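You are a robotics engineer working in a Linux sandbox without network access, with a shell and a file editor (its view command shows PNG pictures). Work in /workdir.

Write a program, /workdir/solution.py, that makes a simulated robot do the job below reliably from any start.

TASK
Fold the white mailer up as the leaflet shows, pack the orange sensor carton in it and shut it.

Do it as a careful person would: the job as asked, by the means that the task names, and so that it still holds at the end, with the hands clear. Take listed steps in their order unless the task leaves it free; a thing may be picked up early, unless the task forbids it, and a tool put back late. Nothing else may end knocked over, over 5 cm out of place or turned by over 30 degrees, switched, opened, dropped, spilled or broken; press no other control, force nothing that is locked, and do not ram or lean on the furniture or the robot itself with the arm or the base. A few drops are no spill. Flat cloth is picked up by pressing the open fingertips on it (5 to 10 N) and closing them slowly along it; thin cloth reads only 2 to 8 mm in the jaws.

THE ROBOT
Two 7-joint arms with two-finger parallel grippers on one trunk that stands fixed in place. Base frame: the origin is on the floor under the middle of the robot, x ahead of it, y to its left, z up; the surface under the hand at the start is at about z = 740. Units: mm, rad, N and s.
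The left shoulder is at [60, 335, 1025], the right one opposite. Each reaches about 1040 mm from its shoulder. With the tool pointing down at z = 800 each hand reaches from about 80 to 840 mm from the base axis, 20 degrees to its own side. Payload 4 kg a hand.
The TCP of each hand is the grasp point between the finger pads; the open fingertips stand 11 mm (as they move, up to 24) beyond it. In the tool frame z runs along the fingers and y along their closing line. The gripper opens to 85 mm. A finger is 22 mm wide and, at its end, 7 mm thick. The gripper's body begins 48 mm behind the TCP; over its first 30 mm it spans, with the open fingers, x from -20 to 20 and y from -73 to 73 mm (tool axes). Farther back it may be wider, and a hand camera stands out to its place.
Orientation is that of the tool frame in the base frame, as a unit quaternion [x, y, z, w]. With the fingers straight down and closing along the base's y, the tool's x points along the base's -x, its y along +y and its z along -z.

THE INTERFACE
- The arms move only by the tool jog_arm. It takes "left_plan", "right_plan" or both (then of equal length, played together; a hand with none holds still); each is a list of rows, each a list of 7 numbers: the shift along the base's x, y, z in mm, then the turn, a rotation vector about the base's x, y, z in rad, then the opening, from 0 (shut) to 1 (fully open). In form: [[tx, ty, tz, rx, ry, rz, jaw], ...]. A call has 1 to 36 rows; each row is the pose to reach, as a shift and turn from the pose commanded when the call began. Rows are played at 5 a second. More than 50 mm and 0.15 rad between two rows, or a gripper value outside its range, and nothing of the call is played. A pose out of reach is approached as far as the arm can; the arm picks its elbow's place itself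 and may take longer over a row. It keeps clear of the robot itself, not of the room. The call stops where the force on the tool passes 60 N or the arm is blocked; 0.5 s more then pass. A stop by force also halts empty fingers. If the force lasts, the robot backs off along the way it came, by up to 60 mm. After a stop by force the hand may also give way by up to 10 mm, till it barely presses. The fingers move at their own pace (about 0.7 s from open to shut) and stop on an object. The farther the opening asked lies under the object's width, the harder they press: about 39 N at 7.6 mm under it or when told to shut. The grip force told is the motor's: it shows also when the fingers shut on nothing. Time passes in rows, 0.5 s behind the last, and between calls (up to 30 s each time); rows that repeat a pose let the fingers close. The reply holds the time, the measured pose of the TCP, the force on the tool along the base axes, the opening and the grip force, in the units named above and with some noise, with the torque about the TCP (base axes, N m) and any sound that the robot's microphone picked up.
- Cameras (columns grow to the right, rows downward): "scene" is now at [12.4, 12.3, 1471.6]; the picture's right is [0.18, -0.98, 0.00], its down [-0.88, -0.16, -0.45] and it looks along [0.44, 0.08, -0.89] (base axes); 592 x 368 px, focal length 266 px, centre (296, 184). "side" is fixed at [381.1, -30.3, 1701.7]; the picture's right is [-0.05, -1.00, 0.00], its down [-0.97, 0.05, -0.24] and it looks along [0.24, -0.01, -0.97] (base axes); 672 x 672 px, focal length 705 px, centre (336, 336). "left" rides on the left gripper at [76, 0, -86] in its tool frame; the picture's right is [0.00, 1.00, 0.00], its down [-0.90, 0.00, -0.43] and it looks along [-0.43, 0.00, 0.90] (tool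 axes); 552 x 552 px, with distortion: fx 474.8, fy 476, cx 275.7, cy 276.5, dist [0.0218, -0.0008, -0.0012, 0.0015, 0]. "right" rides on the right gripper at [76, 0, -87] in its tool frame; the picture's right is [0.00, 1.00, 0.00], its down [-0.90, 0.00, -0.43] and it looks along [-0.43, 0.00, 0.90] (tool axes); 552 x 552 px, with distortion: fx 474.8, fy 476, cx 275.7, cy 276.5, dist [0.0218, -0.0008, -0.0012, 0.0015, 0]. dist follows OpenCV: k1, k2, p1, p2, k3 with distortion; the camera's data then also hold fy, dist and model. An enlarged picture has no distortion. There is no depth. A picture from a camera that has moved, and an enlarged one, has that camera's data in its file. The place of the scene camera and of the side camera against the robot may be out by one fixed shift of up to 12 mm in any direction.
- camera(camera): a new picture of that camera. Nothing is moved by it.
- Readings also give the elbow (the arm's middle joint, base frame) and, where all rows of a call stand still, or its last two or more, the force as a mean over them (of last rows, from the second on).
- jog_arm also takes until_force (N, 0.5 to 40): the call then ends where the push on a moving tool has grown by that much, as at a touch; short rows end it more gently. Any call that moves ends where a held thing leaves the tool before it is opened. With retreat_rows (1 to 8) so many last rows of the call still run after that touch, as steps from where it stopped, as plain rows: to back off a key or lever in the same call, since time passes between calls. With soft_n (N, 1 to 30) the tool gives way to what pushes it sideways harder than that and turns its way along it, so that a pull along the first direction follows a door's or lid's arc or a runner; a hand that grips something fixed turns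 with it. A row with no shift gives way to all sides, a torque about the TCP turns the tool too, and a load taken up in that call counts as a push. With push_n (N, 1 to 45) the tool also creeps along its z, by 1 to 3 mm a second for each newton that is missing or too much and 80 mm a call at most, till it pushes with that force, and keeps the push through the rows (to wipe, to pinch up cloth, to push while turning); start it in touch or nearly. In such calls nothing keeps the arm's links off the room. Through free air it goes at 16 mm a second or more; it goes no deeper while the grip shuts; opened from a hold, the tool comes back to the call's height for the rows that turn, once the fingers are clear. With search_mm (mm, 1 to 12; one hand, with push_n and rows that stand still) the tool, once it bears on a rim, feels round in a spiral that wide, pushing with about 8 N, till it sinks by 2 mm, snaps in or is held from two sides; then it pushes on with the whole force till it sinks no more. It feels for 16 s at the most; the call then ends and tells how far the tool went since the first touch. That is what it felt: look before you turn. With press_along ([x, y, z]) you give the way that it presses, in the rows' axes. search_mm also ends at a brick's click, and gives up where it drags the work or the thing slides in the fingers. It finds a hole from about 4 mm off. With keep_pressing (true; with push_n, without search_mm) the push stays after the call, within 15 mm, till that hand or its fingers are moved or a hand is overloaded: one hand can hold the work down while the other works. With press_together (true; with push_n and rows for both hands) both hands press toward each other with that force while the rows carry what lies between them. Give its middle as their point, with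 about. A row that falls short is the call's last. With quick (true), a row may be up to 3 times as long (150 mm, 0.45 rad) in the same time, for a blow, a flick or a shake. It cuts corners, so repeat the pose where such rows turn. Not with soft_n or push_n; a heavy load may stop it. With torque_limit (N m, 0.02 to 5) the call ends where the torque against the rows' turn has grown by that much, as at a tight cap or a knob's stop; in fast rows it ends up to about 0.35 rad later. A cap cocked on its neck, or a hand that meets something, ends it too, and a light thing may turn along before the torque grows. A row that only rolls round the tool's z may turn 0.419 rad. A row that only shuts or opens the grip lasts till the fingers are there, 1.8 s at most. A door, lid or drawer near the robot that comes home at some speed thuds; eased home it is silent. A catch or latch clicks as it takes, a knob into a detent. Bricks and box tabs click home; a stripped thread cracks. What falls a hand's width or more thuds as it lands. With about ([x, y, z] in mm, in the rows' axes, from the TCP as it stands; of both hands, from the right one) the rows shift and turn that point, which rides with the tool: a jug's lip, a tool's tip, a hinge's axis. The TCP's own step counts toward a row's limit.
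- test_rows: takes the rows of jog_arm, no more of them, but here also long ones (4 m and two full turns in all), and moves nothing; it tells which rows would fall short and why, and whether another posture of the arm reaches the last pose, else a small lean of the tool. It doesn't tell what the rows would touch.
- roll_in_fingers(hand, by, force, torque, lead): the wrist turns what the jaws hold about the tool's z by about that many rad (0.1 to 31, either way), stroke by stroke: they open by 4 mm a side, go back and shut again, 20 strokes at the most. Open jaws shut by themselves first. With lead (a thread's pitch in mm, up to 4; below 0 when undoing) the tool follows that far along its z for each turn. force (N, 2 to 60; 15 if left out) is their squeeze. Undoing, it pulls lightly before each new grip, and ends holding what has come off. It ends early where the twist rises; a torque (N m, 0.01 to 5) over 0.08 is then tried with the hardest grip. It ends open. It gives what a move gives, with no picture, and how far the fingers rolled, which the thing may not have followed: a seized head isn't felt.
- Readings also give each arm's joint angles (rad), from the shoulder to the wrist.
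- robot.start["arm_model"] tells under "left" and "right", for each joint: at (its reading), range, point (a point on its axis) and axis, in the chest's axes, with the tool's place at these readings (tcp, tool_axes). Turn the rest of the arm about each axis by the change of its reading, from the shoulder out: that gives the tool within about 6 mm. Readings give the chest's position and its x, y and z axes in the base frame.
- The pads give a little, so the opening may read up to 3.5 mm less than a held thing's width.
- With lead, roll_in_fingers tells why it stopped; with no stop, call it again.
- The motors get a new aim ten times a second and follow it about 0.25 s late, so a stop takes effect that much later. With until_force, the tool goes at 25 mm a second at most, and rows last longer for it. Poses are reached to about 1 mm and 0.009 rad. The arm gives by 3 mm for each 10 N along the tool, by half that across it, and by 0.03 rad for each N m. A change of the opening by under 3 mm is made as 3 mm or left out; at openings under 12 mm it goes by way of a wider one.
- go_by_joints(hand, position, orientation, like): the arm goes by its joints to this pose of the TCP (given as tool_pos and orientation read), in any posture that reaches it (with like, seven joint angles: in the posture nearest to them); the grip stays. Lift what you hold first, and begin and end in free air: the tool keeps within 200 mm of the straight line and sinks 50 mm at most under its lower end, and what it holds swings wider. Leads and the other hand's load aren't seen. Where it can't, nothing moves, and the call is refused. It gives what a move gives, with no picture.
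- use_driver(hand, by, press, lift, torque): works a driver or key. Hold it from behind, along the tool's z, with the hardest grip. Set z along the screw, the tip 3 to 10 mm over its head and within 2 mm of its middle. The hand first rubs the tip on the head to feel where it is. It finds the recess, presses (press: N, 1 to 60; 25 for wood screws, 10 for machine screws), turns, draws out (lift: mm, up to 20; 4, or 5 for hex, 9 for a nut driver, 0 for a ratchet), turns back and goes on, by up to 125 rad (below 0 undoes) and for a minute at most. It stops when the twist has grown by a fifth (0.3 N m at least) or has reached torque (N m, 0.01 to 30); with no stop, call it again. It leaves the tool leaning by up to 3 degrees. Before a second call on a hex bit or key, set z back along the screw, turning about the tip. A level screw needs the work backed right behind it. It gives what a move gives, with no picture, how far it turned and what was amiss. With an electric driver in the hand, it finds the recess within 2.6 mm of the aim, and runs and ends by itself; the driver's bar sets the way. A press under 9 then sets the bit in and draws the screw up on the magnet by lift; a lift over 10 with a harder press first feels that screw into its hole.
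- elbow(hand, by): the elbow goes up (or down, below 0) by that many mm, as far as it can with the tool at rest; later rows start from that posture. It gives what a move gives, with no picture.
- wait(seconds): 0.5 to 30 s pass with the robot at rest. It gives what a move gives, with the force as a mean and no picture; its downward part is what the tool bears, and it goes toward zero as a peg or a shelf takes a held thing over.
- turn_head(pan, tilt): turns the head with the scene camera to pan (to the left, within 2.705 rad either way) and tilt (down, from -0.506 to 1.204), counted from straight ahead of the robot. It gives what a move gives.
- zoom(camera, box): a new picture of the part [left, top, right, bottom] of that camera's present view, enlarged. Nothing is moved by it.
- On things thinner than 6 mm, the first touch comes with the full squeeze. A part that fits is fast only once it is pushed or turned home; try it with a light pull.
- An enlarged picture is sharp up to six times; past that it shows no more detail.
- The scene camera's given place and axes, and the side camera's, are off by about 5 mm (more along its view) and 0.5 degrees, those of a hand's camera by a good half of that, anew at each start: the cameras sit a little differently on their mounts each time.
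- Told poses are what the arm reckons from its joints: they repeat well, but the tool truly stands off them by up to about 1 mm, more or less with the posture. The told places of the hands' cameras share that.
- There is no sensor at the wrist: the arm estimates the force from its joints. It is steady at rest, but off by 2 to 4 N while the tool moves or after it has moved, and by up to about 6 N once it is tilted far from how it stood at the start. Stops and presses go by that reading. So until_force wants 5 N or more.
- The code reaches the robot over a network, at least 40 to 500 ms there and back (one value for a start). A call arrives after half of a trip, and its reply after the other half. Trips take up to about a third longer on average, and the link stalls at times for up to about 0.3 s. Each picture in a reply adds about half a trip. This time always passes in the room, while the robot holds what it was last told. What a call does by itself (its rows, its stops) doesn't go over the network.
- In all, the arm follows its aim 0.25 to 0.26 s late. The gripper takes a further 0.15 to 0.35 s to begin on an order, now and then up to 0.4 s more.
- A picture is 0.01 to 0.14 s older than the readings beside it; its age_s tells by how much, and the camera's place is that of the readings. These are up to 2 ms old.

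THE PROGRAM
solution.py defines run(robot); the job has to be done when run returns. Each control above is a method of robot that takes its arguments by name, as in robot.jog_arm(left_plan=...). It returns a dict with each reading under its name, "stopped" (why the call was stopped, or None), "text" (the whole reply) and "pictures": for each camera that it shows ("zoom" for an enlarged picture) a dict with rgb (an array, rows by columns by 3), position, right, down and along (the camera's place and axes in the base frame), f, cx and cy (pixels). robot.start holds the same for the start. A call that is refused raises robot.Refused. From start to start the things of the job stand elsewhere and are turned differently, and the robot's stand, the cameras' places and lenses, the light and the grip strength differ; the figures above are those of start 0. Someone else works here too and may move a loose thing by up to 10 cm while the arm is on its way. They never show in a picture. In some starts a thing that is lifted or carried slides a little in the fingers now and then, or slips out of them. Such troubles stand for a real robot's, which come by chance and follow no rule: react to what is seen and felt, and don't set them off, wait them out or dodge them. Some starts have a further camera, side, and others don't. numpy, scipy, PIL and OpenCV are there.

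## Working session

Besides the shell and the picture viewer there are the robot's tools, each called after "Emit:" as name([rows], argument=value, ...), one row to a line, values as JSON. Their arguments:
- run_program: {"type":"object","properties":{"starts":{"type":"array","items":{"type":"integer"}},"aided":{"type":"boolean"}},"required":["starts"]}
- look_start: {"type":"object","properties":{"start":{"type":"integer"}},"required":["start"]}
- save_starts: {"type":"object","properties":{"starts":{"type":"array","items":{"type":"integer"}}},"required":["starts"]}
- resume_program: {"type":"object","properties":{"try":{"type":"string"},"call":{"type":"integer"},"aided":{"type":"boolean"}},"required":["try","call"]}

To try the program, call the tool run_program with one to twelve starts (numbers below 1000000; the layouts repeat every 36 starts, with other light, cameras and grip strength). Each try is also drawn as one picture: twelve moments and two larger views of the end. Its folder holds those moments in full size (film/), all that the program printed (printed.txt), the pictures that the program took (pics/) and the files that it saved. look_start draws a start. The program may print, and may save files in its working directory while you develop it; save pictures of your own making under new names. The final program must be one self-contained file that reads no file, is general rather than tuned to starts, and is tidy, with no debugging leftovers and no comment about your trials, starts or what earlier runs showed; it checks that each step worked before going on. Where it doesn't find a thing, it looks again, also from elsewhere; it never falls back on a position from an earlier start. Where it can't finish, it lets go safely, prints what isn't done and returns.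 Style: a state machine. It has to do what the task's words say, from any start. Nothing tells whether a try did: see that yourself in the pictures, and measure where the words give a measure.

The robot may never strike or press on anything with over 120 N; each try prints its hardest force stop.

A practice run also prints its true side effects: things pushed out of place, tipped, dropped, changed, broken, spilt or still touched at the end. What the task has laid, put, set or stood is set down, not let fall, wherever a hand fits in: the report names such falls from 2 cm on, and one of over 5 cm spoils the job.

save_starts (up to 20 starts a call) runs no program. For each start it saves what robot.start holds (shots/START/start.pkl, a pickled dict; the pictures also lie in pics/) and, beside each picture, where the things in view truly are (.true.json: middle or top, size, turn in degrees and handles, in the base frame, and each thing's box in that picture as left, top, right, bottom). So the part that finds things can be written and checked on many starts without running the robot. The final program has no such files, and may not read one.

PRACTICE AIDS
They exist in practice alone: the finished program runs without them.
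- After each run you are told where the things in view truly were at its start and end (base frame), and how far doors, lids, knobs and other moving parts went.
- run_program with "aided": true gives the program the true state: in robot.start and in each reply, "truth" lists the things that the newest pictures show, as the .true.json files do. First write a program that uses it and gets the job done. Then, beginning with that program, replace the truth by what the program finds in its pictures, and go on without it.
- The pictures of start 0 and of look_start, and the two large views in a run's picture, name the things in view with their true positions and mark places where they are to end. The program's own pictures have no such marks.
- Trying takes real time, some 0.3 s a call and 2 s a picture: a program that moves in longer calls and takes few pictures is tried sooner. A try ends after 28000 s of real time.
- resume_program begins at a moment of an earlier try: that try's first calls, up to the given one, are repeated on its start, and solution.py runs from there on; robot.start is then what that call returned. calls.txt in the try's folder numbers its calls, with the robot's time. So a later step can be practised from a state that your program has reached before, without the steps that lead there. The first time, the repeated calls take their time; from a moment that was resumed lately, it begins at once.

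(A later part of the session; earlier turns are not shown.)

```bash
cd /workdir; cat src/f_stance.py src/g_plan.py
```

```text
# ---------------------------------------------------------------- hand poses at the mailer

# A stance is one way of putting a hand to a task: pose(frame, *key) gives its poses, keys those worth checking.
Stance = namedtuple("Stance", "side pose keys")
Flap = namedtuple("Flap", "hinge out length opening push")

FLAPS = {"front": Flap(vec(28, -51.5, 0), -EY, 55.2, 0, 16),
         "tuck": Flap(vec(0, 206.1, 0), EY, 48.9, 0, 16),
         **{("inner", s): Flap(vec(s * 146.8, -3, 0), s * EX, 57, 32, 12) for s in SIDES}}
FINGER_HALF_WIDTH = 11


def inward(side, slope):
    """Fingers that point at the mailer from one side and down by this slope."""
    return vec(-side * cosd(slope), 0, -sind(slope))


def lifter(name, side, camera=1):
    """The side of the upright fingers against a flap's edge, at a radius and angle about its hinge."""
    flap = FLAPS[name]

    def pose(frame, radius, angle, rise=-0.5):
        reach = radius * cosd(angle) + FINGER_HALF_WIDTH
        return frame.tool(flap.hinge + flap.out * reach + EZ * (radius * sind(angle) + rise),
                          -EZ, camera * flap.out, flap.opening)

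    return Stance(side, pose, [(flap.length + 5, 0, 70), (flap.length + 5, 0), (flap.length, 90)])


def pincher(name, side, camera, shift=np.zeros(3)):
    """Upright fingers astride a flap, their middle so far out from its hinge."""
    flap = FLAPS[name]

    def pose(frame, out, z, opening=PINCH):
        return frame.tool(flap.hinge + shift + flap.out * out + EZ * z, -EZ, camera * np.cross(EZ, flap.out), opening)

    return Stance(side, pose, [(18, 85, 70), (18, 18, 70), (0, 20)])


def lid_swinger(side):
    """The pinched tuck flap, on its arc about the back wall's hinge."""
    def pose(frame, angle, opening=PINCH, depth=18, out=0):
        lean = np.clip(angle - 100, 0, 20)
        up = vec(0, -sind(lean), cosd(lean))
        radius = 154.6 + np.interp(angle, (0, 5, 30, 60), (0, 2, 2, 1))
        tip = vec(0, 51.5 + radius * cosd(angle) + out, 1.5 + radius * sind(angle)) + up * depth
        return frame.tool(tip, -up, side * EX, opening)

    return Stance(side, pose, [(0, 70, 85, 18), (0, 70, 18, 18), (30,), (60,), (100,), (130,), (155,)])


def wall_pusher(wall, side):
    """The side of the shut fingers against the outside of the front (-1) or back (+1) wall."""
    along = vec(0, -wall * sind(15), -cosd(15))

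    def pose(frame, y, z):
        return frame.tool(vec(side * 28, wall * y, z) + axes(along, wall * EY)[:, 0] * FINGER_HALF_WIDTH,
                          along, wall * EY)

    return Stance(side, pose, [(125, 225 if wall > 0 else 90), (125, 35), (52, 45), (10, 17)])


def ear_folder(wall, side):
    """Level fingers from the side; y is where the pad of the finger nearer to the mailer's middle is."""
    def pose(frame, x, y, opening=32, rise=0):
        return frame.tool((side * x, wall * y, 25 + rise), inward(side, 19), EZ, opening, pad=-wall * EY)

    return Stance(side, pose, [(150, 95, 12), (57, 48, 4)])


def wing_folder(side):
    """Level fingers from the side at the height of the upright lid; y is where the front finger's pad is."""
    def pose(frame, x, y, opening=32, jaw=None):
        return frame.tool((side * x, y, 117), inward(side, 19), -EZ, opening, pad=-EY, jaw=jaw)

    return Stance(side, pose, [(160, 75), (49, 48, 4)])


def leaning_holders(point, side):
    """Shut fingers on a point of the flat blank, leaning toward their own arm to leave room for the other hand."""
    def stance(swing, camera):
        def pose(frame, rise):
            wrist = heading(rad(swing - side * 90) - frame.yaw)
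            return frame.tool(vec(*point, rise + 7 * cosd(50)), -wrist * cosd(50) - EZ * sind(50),
                              camera * side * np.cross(wrist, EZ))
        return Stance(side, pose, [(70,), (0,)])

    return [stance(swing, camera) for camera in (1, -1) for swing in (0, -35, 35)]


def flap_holder(side):
    """Open fingers on the flat side flap."""
    def pose(frame, rise):
        return frame.tool((side * 170, 0, rise + 7 * cosd(60)), inward(side, 60), EZ, 74)

    return Stance(side, pose, [(70,), (0,)])


def floor_holder(side):
    """Shut fingers on the floor, between the standing front and back walls."""
    def pose(frame, rise):
        return frame.tool((side * 22, -8, rise + 1), inward(side, 82) + EY * 0.11, -EY)

    return Stance(side, pose, [(90,), (0,)])


def wall_holder(side, x=55, slope=77):
    """Fingers astride the standing front wall, leaning toward their own arm."""
    def pose(frame, z, opening=PINCH):
        return frame.tool((side * x, -51.5, z), inward(side, slope), side * EX, opening)

    return Stance(side, pose, [(110, 30), (32,)])


def ridge_holder(side):
    """Open fingers on the ridge of a finished side wall."""
    def pose(frame, rise):
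        return frame.tool((side * 95, -5, 56.5 + rise), inward(side, 68), side * EX, 66)

    return Stance(side, pose, [(70,), (0,)])


def ridge_presser(side):
    """The flat end of the shut fingers across a side wall's ridge."""
    def pose(frame, x, z):
        return frame.tool((side * x, -10, z), vec(0, 0.21, -1), side * EX)

    return Stance(side, pose, [(185, 130), (78, 48)])


def wall_roller(side):
    """Upright fingers that take a side wall between them; x is where the inner finger's pad is."""
    def pose(frame, x, z, opening=62, jaw=None):
        return frame.tool((side * x, -12, z), -EZ, -EY, opening, pad=-side * EX, jaw=jaw)

    return Stance(side, pose, [(160, 125), (160, 62), (56, 26, 38)])


def on_tuck(lid, tuck, radius):
    """Where a fingertip is that touches the outside of the tuck flap, with the back wall upright."""
    return vec(0, 51.5 - 99.6 * sind(lid) - radius * sind(lid + tuck) + 5 * cosd(lid + tuck),
               53 + 99.6 * cosd(lid) + radius * cosd(lid + tuck) + 5 * sind(lid + tuck))


def tuck_bender(side):
    """The shut fingers' tips, upright."""
    def pose(frame, y, z):
        return frame.tool((0, y, z), -EZ, side * EX)

    return Stance(side, pose, [(90, 235), (15, 145)])


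def lid_shutter(side):
    """Upright open fingers: the front one guides the tuck flap, the rear one presses the lid; y is the front pad's."""
    def pose(frame, y, z, opening=62):
        return frame.tool((0, y, z), -EZ, side * EX, opening, pad=-EY)

    return Stance(side, pose, [(60, 190), (-56, 53, 70)])


def lift_stances(name):
    """The lifters and holders among which to choose for the front wall or the tuck flap."""
    point = {"front": (28, 24), "tuck": (0, 140)}[name]
    return ([lifter(name, side, camera) for camera in (1, -1) for side in SIDES],
            [stance for side in SIDES for stance in leaning_holders(point, side)])


def swing_stances():
    return [lid_swinger(side) for side in SIDES], [flap_holder(side) for side in SIDES]


def push_stances(wall):
    return [wall_pusher(wall, side) for side in SIDES], [flap_holder(side) for side in SIDES]


def ear_stances(side):
    return [ear_folder(1, side)], [flap_holder(-side), floor_holder(-side)]


def side_stances(side):
    """What one hand has to reach once the front and back walls stand."""
    return [ear_folder(1, side), ear_folder(-1, side), wing_folder(side), lifter(("inner", side), side),
            floor_holder(side)]


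def grasp_pose(carton, camera, rise, jaw=None):
    """Upright fingers across the carton, their tips half way down its sides."""
    tip = EZ * (carton.size[2] - 13 + rise)
    return carton.frame.tool(tip, -EZ, camera * EX, carton.size[1], jaw=jaw or carton.size[1] - 5)


# ---------------------------------------------------------------- planning

AMPLE = 20.0  # mm of room that are enough
PIVOT = vec(0, 55, 0)  # the point about which the blank sweeps the least of the table
FOOTPRINT = RIM_PLACE[RIM_CUT][::3]
WALLS_UP = {"front": 90, "back": 90}
FLOOR_CORNERS = vec(*[(x, y, 0) for x in (-88, 88) for y in (-52, 52)])


def carton_balls(carton):
    middles = [(x, 0, carton.size[2] - 22) for x in (-36, -18, 0, 18, 36)]
    return np.c_[carton.frame.to_base(middles), np.full(5, 26)]


def footprint(bends):
    """The rim points that lie low while the mailer is bent like this, in its frame."""
    points = Mailer(Frame(0, 0, 0), bends).place(RIM_PANEL, RIM_PLACE)[::3] - EZ * TABLE_Z
    return points[points[:, 2] < 70]


class Planner:
    """Chooses places on the table, and stances, that the arms can serve."""

    def __init__(self, arms, table):
        self.arms, self.table = arms, table
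        self.posture = {s: arms[s].follow(rest_pose(s), vec(0, 0.3, 0, 1.7, 0, 1.2, 0)) for s in SIDES}

    def trace(self, side, poses):
        """For each pose in turn, the room that the arm has, and its balls; ends where the arm can't follow."""
        arm, joints, solve = self.arms[side], self.posture[side], self.arms[side].reach
        for pose in poses:
            joints, solve = solve(pose, joints), arm.follow
            if joints is None:
                yield -np.inf, hand_balls(pose)
                return
            balls = arm.balls(joints, pose)
            yield min(arm.slack(pose) + 8, 140 * arm.margin(joints), self.table.room(balls) + 10), balls

    def rate(self, frame, stance):
        """The least room that the stance has, and all the balls that it fills."""
        rooms, balls = zip(*self.trace(stance.side, [stance.pose(frame, *key) for key in stance.keys]))
        return min(rooms), balls

    def pair(self, frame, workers, holders):
        """The room, worker and holder of the first pair that has ample room, or else of the best one."""
        rated, best = {}, (-np.inf, None, None)
        for worker in workers:
            work_room, work_balls = self.rate(frame, worker)
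            for number, holder in enumerate(holders):
                if holder.side == worker.side or work_room <= best[0]:
                    continue
                if number not in rated:
                    rated[number] = self.rate(frame, holder)
                hold_room, hold_balls = rated[number]
                pose = holder.pose(frame, 0)
                support = self.table.inside[self.table.cells(pose.at + pose.axes[:, 2] * 20)]
                gap = min(ball_gap(balls, hold_balls[-1]) for balls in work_balls)
                room = min(work_room, hold_room, support + 5, gap + 12)
                if room >= AMPLE:
                    return room, worker, holder
                best = max(best, (room, worker, holder), key=lambda entry: entry[0])
        return best

    def lies_well(self, frame, points):
        """The room of a mailer with this footprint: clear of other things, and with its floor on the table."""
        table = self.table
        return min(table.from_things[table.cells(frame.to_base(points))].min(),
                   table.inside[table.cells(frame.to_base(FLOOR_CORNERS))].min() + 20)

    @staticmethod
    def first_ample(frames, rooms):
        """The first frame at which all rooms are ample, or else the best of them."""
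        best = (-np.inf, None)
        for frame in frames:
            least = np.inf
            for room in rooms:
                least = min(least, room(frame))
                if least <= best[0]:
                    break
            else:
                best = (least, frame)
                if least >= AMPLE:
                    break
        if best[0] < 0:
            raise Setback("there is no room on the table to fold the mailer")
        return best[1]

    def viewpoints(self, mailer):
        """The hand that has a close look at the blank, and its three poses for that."""
        middle = mailer.frame.to_base(PIVOT)
        side, poses = LEFT if middle[1] > 0 else RIGHT, []
        for camera in (-EY, EX, EY):
            choices = [Pose(middle + camera * 60 + EZ * 205 - EX * back, axes(-EZ, camera), FULL_OPENING)
                       for back in range(0, 300, 20)]
            poses.append(max(choices, key=lambda pose: min(self.arms[side].slack(pose),
                                                           self.table.room(hand_balls(pose)), 30)))
        return side, poses

    def wall_station(self):
        """Where the front and back walls are raised: with the lid away from the robot, or as nearly so as fits."""
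        places = [(x, y, turn) for x in range(370, 480, 15) for y in range(-160, 161, 20) for turn in range(-60, 61, 15)]
        places.sort(key=lambda p: abs(p[0] - 430) + 0.4 * abs(p[1] + 20) + 3 * abs(p[2]))
        behind = np.r_[footprint({}), [(x, 280, 0) for x in (-30, 0, 30)]]
        choices = [swing_stances(), push_stances(1), push_stances(-1), lift_stances("tuck"), lift_stances("front")]
        return self.first_ample((Frame(x, y, rad(turn - 90)) for x, y, turn in places),
                                [lambda frame: self.lies_well(frame, behind)]
                                + [lambda frame, choice=choice: self.pair(frame, *choice)[0] for choice in choices])

    def side_station(self, near):
        """Where the rest is done: square in front of the robot, so that both hands can come from the sides."""
        frames = [Frame(x, y, rad(-90)) for x in range(400, 480, 15) for y in range(-120, 101, 20)]
        frames.sort(key=lambda frame: min(frame.offset(near), 40) * 3 + frame.offset(Frame(430, -20, rad(-90))))
        points = footprint(WALLS_UP)
        stances = [stance for side in SIDES for stance in side_stances(side)]
        return self.first_ample(frames, [lambda frame: self.lies_well(frame, points)]
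                                + [lambda frame, stance=stance: self.rate(frame, stance)[0] for stance in stances])

    def slides(self, mailer, goal, carton=None):
        """For each way round that is worth trying, the frames through which to slide the mailer to the goal."""
        start, table, points = mailer.frame, self.table, footprint(mailer.bends)
        a, b = start.to_base(PIVOT), goal.to_base(PIVOT)
        shares = np.linspace(0, 1, 21)[:, None]
        short, found = wrap(goal.yaw - start.yaw), []
        for turn in [short] + [short - np.sign(short) * 2 * np.pi] * int(abs(short) > 2.2):
            best = (np.inf, None)
            for timing in ((0, 1), (0.25, 0.75), (0, 0.5), (0.5, 1)):
                yaws = start.yaw + turn * np.interp(shares[:, 0], timing, (0, 1))
                turns = np.array([rot(EZ * yaw) for yaw in yaws])
                around = np.einsum("tij,nj->tni", turns, points - PIVOT)
                for detour in table_grid((-120, -120), (121, 121), 30).reshape(-1, 3) * (1, 1, 0):
                    pivots = a + (b - a) * shares + detour * np.interp(shares, (0, 0.3, 0.7, 1), (0, 1, 1, 0))
                    swept = around + pivots[:, None]
                    room = np.minimum(table.from_things[table.cells(swept)], swept[..., 0] - 130).min(1)
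                    room = np.minimum(room, table.inside[table.cells(pivots)] - 70)
                    if carton is not None:
                        apart = np.linalg.norm(swept[:, :, None, :2] - carton_balls(carton)[::2, :2], axis=3)
                        room = np.minimum(room, apart.min((1, 2)) - 20)
                    length = np.linalg.norm(np.diff(pivots, axis=0), axis=1).sum() + 60 * abs(turn) + 20 * timing[0]
                    cost = length + (np.maximum(25 - room, 0) ** 2).sum() + np.maximum(pivots[:, 0] - 540, 0).sum() / 8
                    if cost < best[0]:
                        best = (cost, [Frame(*o[:2], yaw) for o, yaw in zip(pivots - turns @ PIVOT, yaws)])
            found.append(best)
        return [frames for cost, frames in sorted(found, key=lambda entry: entry[0])
                if cost < min(entry[0] for entry in found) + 400]

    def steering(self, mailer, flaps, goal, carton=None):
        """The flap, stance and frames with which one hand brings the mailer farthest toward the goal."""
        best = ((-1, 0), None)
        for frames in self.slides(mailer, goal, carton):
            for name in flaps:
                for stance in (pincher(name, side, camera) for side in SIDES for camera in (1, -1)):
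                    poses = [stance.pose(frames[0], *key) for key in stance.keys]
                    poses += [stance.pose(frame, 0, 20) for frame in frames[1:]]
                    rooms = np.minimum.accumulate([room for room, _ in self.trace(stance.side, poses)])
                    count = (rooms > 5).sum()
                    merit = (count, rooms[count - 1])
                    if count > len(stance.keys) and merit > best[0]:
                        best = (merit, (name, stance, frames[:count - len(stance.keys) + 1]))
        return best[1]

    def first_flap(self, mailer, goal):
        """The flap to raise first, to have something to steer the blank by."""
        def merit(name):
            steering = self.steering(mailer, [name], goal)
            room = self.pair(mailer.frame, *lift_stances(name))[0]
            return (-np.inf, 0) if steering is None else (min(room, AMPLE), len(steering[2]))

        return max(("front", "tuck"), key=merit)

    def busy_area(self, mailer, flap, wall_station, side_station):
        """For each cell of the table, how far it is from where the mailer and the hands will pass low."""
        table = self.table
        busy = np.zeros(table.inside.shape, np.uint8)
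        first = self.steering(mailer, [flap], wall_station)
        slides = [Mailer(frame) for frame in (first[2] if first else []) + [mailer.frame, wall_station]]
        slides += [Mailer(frame, WALLS_UP) for frame in self.slides(Mailer(wall_station, WALLS_UP), side_station)[0]]
        for slid in slides:
            busy[table.cells(slid.cloud())] = 1
        busy = cv2.morphologyEx(busy, cv2.MORPH_CLOSE, np.ones((9, 9), np.uint8))
        stances = [(mailer.frame, self.pair(mailer.frame, *lift_stances(flap))[1])]
        stances += [(wall_station, lifter(name, LEFT)) for name in ("front", "tuck")]
        stances += [(side_station, stance) for side in SIDES for stance in side_stances(side)]
        for frame, stance in stances:
            for ball in np.concatenate([hand_balls(stance.pose(frame, *key)) for key in stance.keys] if stance else [[]]):
                above = max(ball[2] - TABLE_Z - CARTON[2] - 4, 0)
                if above < ball[3]:
                    radius = np.sqrt(ball[3] ** 2 - above ** 2) / table.CELL
                    cv2.circle(busy, np.int32(table.cells(ball))[::-1], int(radius), 1, -1)
        return table.distance(busy > 0)

    def parked_room(self, carton, from_busy):
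        table = self.table
        rim = vec(*[(x, y, 0) for x in np.linspace(-0.5, 0.5, 5) for y in (-0.5, 0.5)]) * carton.size
        cells = table.cells(carton.frame.to_base(rim))
        return min(from_busy[cells].min(), table.from_things[cells].min(), table.inside[cells].min() + 5)

    def grasp(self, cartons, sides=SIDES):
        """The room, side and camera direction with which one hand best takes the carton through these places."""
        def room(side, camera):
            poses = [grasp_pose(carton, camera, rise, 70) for carton in cartons for rise in (0, 70)]
            return min(room for room, _ in self.trace(side, poses))

        return max(((min(room(side, camera), 2 * AMPLE), side, camera) for side in sides for camera in (1, -1)),
                   key=lambda entry: entry[0])

    def parking(self, carton, from_busy):
        """A place for the carton that is out of the way, and not farther off than need be."""
        turns = rad(np.arange(-90, 91, 22.5))
        places = [carton._replace(frame=Frame(x, y, carton.frame.yaw + turn))
                  for x, y, _ in table_grid((220, -520), (800, 560), 16).reshape(-1, 3)
                  if from_busy[self.table.cells(vec(x, y))] > 20 and self.table.inside[self.table.cells(vec(x, y))] > 20
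                  for turn in turns]
        merits = [min(self.parked_room(place, from_busy), 25) - 0.01 * place.frame.offset(carton.frame)
                  for place in places]
        for number in np.argsort(merits)[::-1][:400]:
            if self.grasp([carton, places[number]])[0] > 8:
                return places[number]
        raise Setback("there is no place for the carton out of the way")
```

```bash
cd /workdir; cat src/h_job.py
```

```text
# ---------------------------------------------------------------- the job

class State(Enum):
    WITHDRAW = "take the hands clear"
    SURVEY = "find the mailer and the carton"
    INSPECT = "see how the mailer stands"
    PARK = "put the carton out of the way"
    LIFT = "lift a flap"
    STEER = "slide the mailer into reach"
    SWING = "raise the back wall"
    CREASE = "crease a wall till it stands"
    FOLD_EARS = "fold the ears in"
    RAISE_SIDE = "raise a side wall"
    LOCK_SIDE = "roll a side wall over into its slot"
    PACK = "pack the carton"
    BEND_FLAPS = "bend the wings and the tuck flap"
    SHUT = "shut the lid"


MOST_TRIES = 5
WALL = {-1: "front", 1: "back"}
LID_CHAIN = ["back", "lid", "tuck"]
WINGS = [("wing", s) for s in SIDES]


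def ears(side):
    return [(f"{name} ear", side) for name in WALL.values()]


def side_chain(side):
    return [(name, side) for name in ("outer", "ridge", "inner")]


class Job:
    """Each state is a method. The next state is always the first whose result is not to be seen on the mailer."""

    def __init__(self, robot):
        self.body = Body(robot)
        self.eyes = Eyes(self.body)
        self.mailer = self.carton = self.planner = self.stations = self.first_flap = self.from_busy = None
        self.holder = self.carrier = self.unsure = None
        self.hands_out, self.packed = True, False
        self.tries = Counter()

    def pending(self):
        """The states that remain, each with the part that it is about."""
        if self.hands_out:
            yield State.WITHDRAW, ()
        if self.stations is None:
            yield State.SURVEY, ()
            return
        if self.unsure is not None:
            yield State.INSPECT, ()
        mailer = self.mailer
        if self.packed and mailer["lid"] > 85:
            return
        if not self.packed and self.planner.parked_room(self.carton, self.from_busy) < 5:
            yield State.PARK, ()
        ears_in = [ear for side in SIDES for ear in ears(side) if mailer[ear] > 65]
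        slack_walls = [] if ears_in else [wall for wall in (1, -1) if mailer[WALL[wall]] < 86]
        station = 0 if slack_walls else 1
        if mailer.frame.offset(self.stations[station]) > 30:
            if not self.grips():
                yield State.LIFT, (self.first_flap,)
            yield State.STEER, (station,)
        if mailer["front"] < 25:
            yield State.LIFT, ("front",)
        if mailer["back"] < 50:
            if sum(mailer[name] for name in LID_CHAIN) < 30:
                yield State.LIFT, ("tuck",)
            yield State.SWING, ()
        yield from ((State.CREASE, (wall,)) for wall in slack_walls)
        open_sides = [side for side in (RIGHT, LEFT) if mailer["outer", side] < 75 or roll(mailer, side) < 160]
        flat_sides = [side for side in open_sides if mailer["outer", side] < 30]
        yield from ((State.FOLD_EARS, (side,)) for side in flat_sides if not set(ears(side)) <= set(ears_in))
        yield from ((State.RAISE_SIDE, (side,)) for side in flat_sides)
        yield from ((State.LOCK_SIDE, (side,)) for side in open_sides)
        if not self.packed:
            yield State.PACK, ()
        if min(mailer[wing] for wing in WINGS) < 80 or mailer["tuck"] < 35:
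            yield State.BEND_FLAPS, ()
        yield State.SHUT, ()

    def enter(self, state, part):
        if state not in (State.WITHDRAW, State.INSPECT):
            self.hands_out, self.unsure = True, []
        getattr(self, state.name.lower())(*part)
        if state in (State.WITHDRAW, State.INSPECT):
            del self.tries[state, part]

    # ------------------------------------------------------------ means

    def grips(self):
        """The flaps that stand up far enough to steer the mailer by."""
        names = ["front"] + ["tuck"] * (self.mailer["back"] < 5)
        return [name for name in names if self.mailer[name] > 33]

    def room(self, carrying=False):
        """A function that tells how far balls are from the things on the table."""
        if self.planner is None:
            return lambda balls: over_table(balls) - 150
        cloud = self.mailer.cloud()
        things = np.c_[cloud, np.full(len(cloud), CARTON[0] / 2 if carrying else 0)]
        if carrying:
            things = np.r_[things[cloud[:, 2] > TABLE_Z + 10], [(0, 0, 0, 0)]]
        elif not self.packed:
            things = np.r_[things, carton_balls(self.carton)]
        return lambda balls: min(ball_gap(balls, things), self.planner.table.room(balls), over_table(balls))

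    def travel(self, side, pose):
        self.body.travel({side: pose}, self.room(carrying=self.carrier == side))

    def expect(self, bends):
        """Notes hinges that are about to be bent, so that they are measured afterwards."""
        self.mailer = self.mailer.bent(bends)
        self.unsure += [name for name in bends if name not in self.unsure]

    def look(self, *hinges):
        """Measures the mailer anew, and gives the step up if it is far from where the step began."""
        before = self.mailer.frame
        self.mailer = self.eyes.mailer(self.mailer, hinges)
        if self.mailer.frame.offset(before) > 25:
            raise Setback("the mailer is no longer where it was")

    def poses(self, stance, *keys):
        return [stance.pose(self.mailer.frame, *key) for key in keys]

    def move(self, stance, *keys, step=30):
        self.body.go(stance.side, self.poses(stance, *keys), step)

    def creep(self, stance, *keys, step=8):
        """Moves through the keys, and lets arm and fingers come to rest at each."""
        for key in keys:
            self.move(stance, key, key, step=step)

    def approach(self, stance, *key):
        self.travel(stance.side, stance.pose(self.mailer.frame, *(key or stance.keys[0])))

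    def check_grip(self, side, thickness, what):
        if not -2 < self.body.width(side) - thickness < 3.5:
            raise Setback(f"the fingers don't have {what}")

    def choose(self, workers, holders):
        _, worker, holder = self.planner.pair(self.mailer.frame, workers, holders)
        if worker is None:
            raise Setback("the hands can't get at the mailer")
        return worker, holder

    def hold_down(self, holder, force):
        self.approach(holder)
        self.look()
        self.holder = holder.side
        self.move(holder, (12,), (2,), step=25)
        self.body.bear_down(holder.side, force)
        self.look()

    def hold_front_wall(self, holder, depth):
        self.approach(holder)
        self.look()
        self.holder = holder.side
        self.move(holder, (70, 30), (depth, 30), (depth, 12), (depth,), (depth,), step=20)
        self.check_grip(holder.side, CARD, "the front wall")
        self.body.bear_down(holder.side, 22)
        self.look()

    def gripping(self, side):
        return self.carrier == side or (self.body.holds(side) and self.body.width(side) < 30)

    def let_go(self, side):
        """Eases off, opens if something is between the fingers, and backs out along them."""
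        body = self.body
        body.settle(side)
        way = [raised(body.aim[side], 7)]
        if self.gripping(side):
            way += [way[0]._replace(jaw=min(body.width(side) + 25, FULL_OPENING))] * 3
        way += [raised(way[-1], 10)]
        self.carrier = None if self.carrier == side else self.carrier
        body.go(side, way + [way[-1]._replace(at=way[-1].at - way[-1].axes[:, 2] * 80)])

    def pick_carton(self, side, camera):
        self.travel(side, grasp_pose(self.carton, camera, 70, 70))
        before, self.carton = self.carton, self.eyes.carton(self.mailer, self.carton)
        if self.carton.frame.offset(before.frame) > 30:
            raise Setback("the carton is no longer where it was")
        self.body.go(side, [grasp_pose(self.carton, camera, rise, 70) for rise in (25, 0)], 20)
        self.body.go(side, [grasp_pose(self.carton, camera, 0)] * 2)
        self.check_grip(side, self.carton.size[1], "the carton")
        self.carrier = side
        self.body.go(side, [grasp_pose(self.carton, camera, 15)])
        self.check_grip(side, self.carton.size[1], "the carton")

    def put_carton(self, side, camera, place, floor=0):
        """Sets the carried carton down from just above its place."""
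        width = place.size[1]
        self.check_grip(side, width, "the carton any more")
        self.body.go(side, [grasp_pose(place, camera, floor + 7)], 12)
        self.body.go(side, [grasp_pose(place, camera, floor)], 4)
        self.check_grip(side, width, "the carton any more")
        self.body.go(side, [grasp_pose(place, camera, rise, width + 8) for rise in (floor, floor, floor + 57)], 15)
        self.carton, self.carrier = place, None

    def drag_up(self, name, lifter):
        """Breaks a flat flap's crease: the fingers push against its edge and take it up by friction."""
        flap, body = FLAPS[name], self.body
        self.approach(lifter)
        self.move(lifter, (flap.length + 5, 0, 8))
        self.move(lifter, (flap.length + 4, 0), step=5)
        idle, depth = body.read(lifter.side, "ft_force"), 7
        for _ in range(3):
            self.move(lifter, (flap.length - depth, 0), step=5)
            push = (body.read(lifter.side, "ft_force") - idle) @ self.mailer.frame.turn @ flap.out
            if push > 0.88 * flap.push:
                break
            depth += min(6, (flap.push - push) * 0.6)
        self.expect({name: 45})
        arc = [(flap.length - depth * np.interp(angle, (30, 60, 90), (1, 0.8, 0.6)), angle) for angle in range(5, 91, 5)]
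        self.move(lifter, *arc, step=6)
        self.move(lifter, (flap.length + 15, 90), step=8)

    def fold_ear(self, wall, side):
        folder, ear = ear_folder(wall, side), (f"{WALL[wall]} ear", side)
        self.approach(folder, 150, 96, 12, 30)
        self.move(folder, (150, 96, 12), (114, 96), (114, 80), step=20)
        self.expect({ear: 90, WALL[wall]: self.mailer[WALL[wall]]})
        self.move(folder, (114, 50), (111, 35), (102, 27, 35), (94, 25, 35), (85, 27, 33), step=8)
        self.move(folder, (78, 29, 29), (70, 31, 24), (62, 33, 21), step=6)
        self.move(folder, (57, 42, 11), (57, 48, 4), (57, 48, 4), step=6)
        self.move(folder, (57, 40, 13), (60, 33, 20), (72, 27, 27), (90, 26), (150, 26), step=8)

    def pinch_wing(self, side):
        """Sweeps a wing round and pinches it flat against the lid, which the hand then holds."""
        folder = wing_folder(side)
        self.approach(folder)
        self.move(folder, (106, 75), step=20)
        self.expect({("wing", side): 103, "lid": 0})
        self.move(folder, (106, 50), (102, 36), (92, 29), (77, 26), step=8)
        self.move(folder, (66, 27, 27), (54, 33, 21), step=6)
        self.move(folder, (49, 42, 11), (49, 48, 4), (49, 48, 4), step=6)
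        self.check_grip(side, 2 * CARD + 1, "the wing and the lid")

    def free_wing(self, side):
        self.move(wing_folder(side), (49, 40, 15), (52, 33, 23), (64, 27, 30), (82, 26, 34), (150, 26, 34), step=12)

    # ------------------------------------------------------------ states

    def withdraw(self):
        body = self.body
        if self.carrier is not None:
            body.settle(self.carrier)
            aim = body.aim[self.carrier]
            body.go(self.carrier, [raised(aim, TABLE_Z + 30 - aim.at[2])], 8, until_force=8)
        for side in sorted(SIDES, key=lambda s: s == self.holder):
            if self.planner and (self.gripping(side) or self.room()(hand_balls(body.pose(side))) < 12):
                self.let_go(side)
        self.holder = None
        body.travel({side: rest_pose(side) for side in SIDES}, self.room())
        self.hands_out = False

    def survey(self):
        body, eyes = self.body, self.eyes
        self.planner = None
        self.mailer = eyes.blank()
        self.carton = eyes.carton(self.mailer, None)
        self.planner = Planner(body.arms, Table(eyes.view(eyes.TABLE), self.mailer, self.carton))
        side, poses = self.planner.viewpoints(self.mailer)
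        hand_views = []
        for pose in poses:
            self.travel(side, pose)
            hand_views.append(eyes.hand_view(side))
        self.withdraw()
        self.mailer = eyes.calibrate(self.mailer, hand_views)
        self.carton = eyes.carton(self.mailer, self.carton)
        self.planner = planner = Planner(body.arms, Table(eyes.view(eyes.TABLE), self.mailer, self.carton))
        first = planner.wall_station()
        second = planner.side_station(first)
        self.first_flap = planner.first_flap(self.mailer, first)
        self.from_busy = planner.busy_area(self.mailer, self.first_flap, first, second)
        self.stations = first, second

    def inspect(self):
        self.mailer = self.eyes.mailer(self.mailer, self.unsure)
        if not self.packed:
            self.carton = self.eyes.carton(self.mailer, self.carton)
            inside = np.abs(self.mailer.frame.from_base(self.carton.frame.origin)[:2]) < (40, 25)
            self.packed = inside.all() and all(roll(self.mailer, side) > 160 for side in SIDES)
        self.unsure = None

    def park(self):
        place = self.planner.parking(self.carton, self.from_busy)
        _, side, camera = self.planner.grasp([self.carton, place])
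        self.pick_carton(side, camera)
        self.travel(side, grasp_pose(place, camera, 15))
        self.put_carton(side, camera, place)

    def lift(self, name):
        worker, holder = self.choose(*lift_stances(name))
        self.hold_down(holder, 32)
        self.drag_up(name, worker)

    def steer(self, station):
        carton = None if self.packed else self.carton
        steering = self.planner.steering(self.mailer, self.grips(), self.stations[station], carton)
        if steering is None:
            raise Setback("no hand can steer the mailer")
        name, pincher, frames = steering
        length, bend, foot = FLAPS[name].length, self.mailer[name], 19

        def astride(angle, spare=0, rise=0):
            """The fingers at the flap's foot and at its edge, when it stands at this angle."""
            return ((length + foot) / 2 * cosd(angle), foot * sind(angle) + 1.5 + rise,
                    (length - foot) * abs(cosd(angle)) + PINCH + spare)

        closing = [astride(angle) for angle in np.arange(bend, 85, 13)]
        self.approach(pincher, *astride(bend, 26, 70))
        self.look()
        self.expect({name: max(bend, 47)})
        self.move(pincher, astride(bend, 26), step=20)
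        self.creep(pincher, *closing, (0, 21), (0, 21))
        self.check_grip(pincher.side, CARD, "the flap")
        self.body.go(pincher.side, [pincher.pose(frame, 0, 21) for frame in frames[1:]], 20)
        self.mailer = self.mailer.moved(frames[-1])
        self.creep(pincher, *closing[::-1], astride(bend, 26))
        self.move(pincher, astride(bend, 26, 70))

    def swing(self):
        swinger, holder = self.choose(*swing_stances())
        self.hold_down(holder, 30)
        start = max(self.mailer["back"], 0)
        self.approach(swinger, start, 70, 85, 18)
        self.move(swinger, (start, 70, 40, 18), (start, 70, 18, 18), (start, 20, 18, -8), (start, 10, 18, -2),
                  (start,), (start,), step=10)
        self.check_grip(swinger.side, CARD, "the tuck flap")
        self.expect({"back": 78, "lid": 9, "tuck": -3, "front": self.mailer["front"]})
        with suppress(OutOfReach):  # creasing makes up for a swing that ends early
            self.move(swinger, *[(angle,) for angle in range(5, 156, 5) if angle > start], step=14)
        self.body.wait(6)
        _, y, z = self.mailer.frame.from_base(self.body.pose(swinger.side).at)
        self.move(swinger, *[(angle,) for angle in range(145, 84, -15) if angle < deg(np.arctan2(z - 42, y - 51.5))])
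        self.move(swinger, *[(85, 50)] * 3, (85, 50, 70))

    def crease(self, wall):
        """Card springs back, so a wall is folded far over and held there."""
        def on_wall(angle):
            return 51.5 + 44 * cosd(angle) + 1.5 * sind(angle), 1.5 + 44 * sind(angle) - 1.5 * cosd(angle)

        pusher, holder = self.choose(*push_stances(wall))
        self.hold_down(holder, 30)
        outside = (wall * self.mailer.frame.from_base(self.mailer.cloud())[:, 1]).max() + 40
        high, farthest = pusher.keys[0][1], 159 - wall + 2 * self.tries[State.CREASE, (wall,)]
        self.approach(pusher, outside, high)
        self.move(pusher, (outside, 34))
        self.expect({name: self.mailer[name] for name in ["front"] + LID_CHAIN})
        self.expect({WALL[wall]: 91} | {(f"{WALL[wall]} ear", side): -20 for side in SIDES})
        self.move(pusher, (75, 38), *map(on_wall, (90, 105, 120, 135)), step=10)
        self.move(pusher, *map(on_wall, (145, 152, 157, farthest)), step=3)
        self.body.wait(11)
        self.move(pusher, *map(on_wall, (150, 135, 120, 105, 90)), step=15)
        self.move(pusher, (outside, 45), (outside, high))

    def fold_ears(self, side):
        _, holder = self.choose(*ear_stances(side))
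        self.hold_down(holder, 25)
        for wall in WALL:
            if self.mailer[f"{WALL[wall]} ear", side] < 65:
                self.fold_ear(wall, side)

    def raise_side(self, side):
        def on_arc(angle, opening=PINCH, depth=20, out=0):
            return 59.5 * cosd(angle) - 58.5 + out, 1.5 + 59.5 * sind(angle) + depth, opening

        name = ("inner", side)
        self.hold_down(floor_holder(-side), 28)
        if roll(self.mailer, side) < 25:
            self.drag_up(name, lifter(name, side))
        fingers, start = pincher(name, side, -side, vec(0, -12, 0)), max(self.mailer["outer", side], 0)
        self.approach(fingers, *on_arc(start, 78, 85, 27))
        self.move(fingers, on_arc(start, 78, 45, 27), on_arc(start, 78, 9, 27), on_arc(start, 50, 12, 11),
                  on_arc(start, 24, 20, -8), on_arc(start, 10, 20, -3), *[on_arc(start, PINCH, 20, -0.5)] * 2, step=10)
        self.check_grip(side, CARD, "the side wall")
        self.expect({("outer", side): 46, ("ridge", side): 0, name: 27})
        self.move(fingers, *[on_arc(angle) for angle in range(10, 91, 10) if angle > start], step=8)
        self.body.wait(3)
        self.move(fingers, on_arc(70), on_arc(50), *[on_arc(50, 44, 20, 8)] * 3, on_arc(50, 44, 75, 8))

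    def lock_side(self, side):
        presser, roller = ridge_presser(side), wall_roller(side)
        self.hold_front_wall(wall_holder(-side), 32)
        if roll(self.mailer, side) < 60:
            self.approach(presser)
            self.move(presser, (185, 84), (125, 84), (100, 68), (88, 67))
            self.expect(dict(zip(side_chain(side), (52, 55, 27))))
            self.creep(presser, (85, 63), (81, 58), (78, 53), (78, 48))
            self.body.wait(6)
            self.move(presser, (82, 58), (95, 70), (140, 90), (170, 130), step=12)
        high = np.interp(roll(self.mailer, side), (82, 110), (76, 63))
        self.approach(roller)
        self.move(roller, (160, 62))
        self.expect(dict(zip(side_chain(side), (90, 92, 87))))
        self.move(roller, (125, high - 2), (100, high + 2), (80, high), (65, high / 2 + 30), (58, 56), (58, 45), step=8)
        self.creep(roller, (58, 44, 53), (57, 43, 45), (56, 42, 38), (56, 26, 38), (61, 22, 30), (71, 21, 20),
                   (77, 22, 14), (80, 24, 10, 0), (86, 24, 10, 0), (86, 22, 14), (86, 12, 14))
        self.move(roller, (83, 15, 14), (70, 22, 30), (70, 22, 30), (70, 90, 30))
        self.approach(presser, 82, 95)
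        self.move(presser, (82, 64))
        self.move(presser, (82, 48), step=4)
        self.move(presser, (82, 110))

    def pack(self):
        side = LEFT if self.mailer.frame.from_base(self.carton.frame.origin)[0] < 0 else RIGHT
        self.hold_front_wall(wall_holder(-side, 51, 58), 45)
        frame = self.mailer.frame

        def place(x, y):
            return self.carton._replace(frame=Frame(*frame.to_base((side * x, y, 0))[:2], frame.yaw))

        self.pick_carton(side, self.planner.grasp([self.carton], [side])[2])
        x, y, _ = frame.from_base(self.carton.frame.origin)
        if abs(x) < 170:
            self.body.go(side, [self.body.aim[side]._replace(at=grasp_pose(place(170, y), side, 15).at)])
        self.travel(side, grasp_pose(place(170, -45), side, 15))
        self.check_grip(side, self.carton.size[1], "the carton any more")
        self.expect({name: self.mailer[name] for name in LID_CHAIN})
        self.body.go(side, [grasp_pose(place(x, -45), side, 72) for x in (170, 10)])
        self.body.go(side, [grasp_pose(place(10, -1), side, 68)], 12)
        self.put_carton(side, side, place(10, -1), CARD)
        self.body.go(side, [grasp_pose(place(10, -50), side, rise, self.carton.size[1] + 8) for rise in (70, 100)], 15)

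    def bend_flaps(self):
        first = min(SIDES, key=lambda side: self.mailer["wing", side] > 40)
        if self.mailer["wing", first] > 40:
            self.hold_front_wall(wall_holder(-first), 32)
            self.pinch_wing(first)
            self.let_go(-first)
            self.pinch_wing(-first)
        else:
            fingers = wing_folder(first)
            self.approach(fingers, 160, 25, 54)
            self.look("lid")
            self.move(fingers, (52, 25, 54), (52, 44, 15), (52, 50), (52, 50), step=15)
            self.check_grip(first, CARD, "the lid")
            self.pinch_wing(-first)
            self.move(fingers, *[(52, 32, 40)] * 3, (150, 32, 40), step=20)
            self.pinch_wing(first)
        self.holder = first
        self.free_wing(-first)
        bender = tuck_bender(-first)
        self.approach(bender)
        self.expect({"tuck": 52})
        arc = [on_tuck(0, angle, 36)[1:] + (3.5 * cosd(min(angle, 90)), 0) for angle in (0, 15, 30, 45, 60, 75, 90, 108)]
        self.move(bender, (90, 188), arc[0])
        self.move(bender, *arc, step=6)
        self.move(bender, arc[-2], arc[-3], (25, 225), step=15)
        self.free_wing(first)

    def shut(self):
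        """The tuck flap is bent well under while the lid comes down, so that it slips in behind the front wall."""
        shutter = lid_shutter(RIGHT)
        self.hold_down(ridge_holder(LEFT), 25)
        start = self.mailer["lid"]
        way = [on_tuck(max(lid, min(start + 3 * i - 5, 58)), tuck, 28)[1:] + (3.5, 0) for i, (lid, tuck) in enumerate(
            [(-5, 20), (3, 55), (6, 70), (12, 85), (25, 98), (40, 112), (50, 122), (58, 126), (65, 124)])]
        self.approach(shutter, way[0][0], 220)
        self.move(shutter, way[0])
        self.expect({"lid": 91, "tuck": 89} | {wing: 103 for wing in WINGS})
        self.creep(shutter, *way[1:])
        self.creep(shutter, (-40, 68), (-46, 65, 65), (-54, 61, 70), (-56, 56, 70), (-56, 53, 70), step=4)
        self.body.wait(6)
        self.move(shutter, (-56, 64, 70), step=4)
        self.move(shutter, (-56, 220, 70))


def run(robot):
    job = Job(robot)
    while pending := list(job.pending()):
        state, part = pending[0]
        job.tries[state, part] += 1
        if job.tries[state, part] > MOST_TRIES:
            print("Not done:", "; ".join(dict.fromkeys(state.value for state, _ in pending)))
            return
        try:
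            job.enter(state, part)
        except Setback as setback:
            print(f"Setback while trying to {state.value}: {setback}")
    print("The carton is packed and the mailer is shut.")
```

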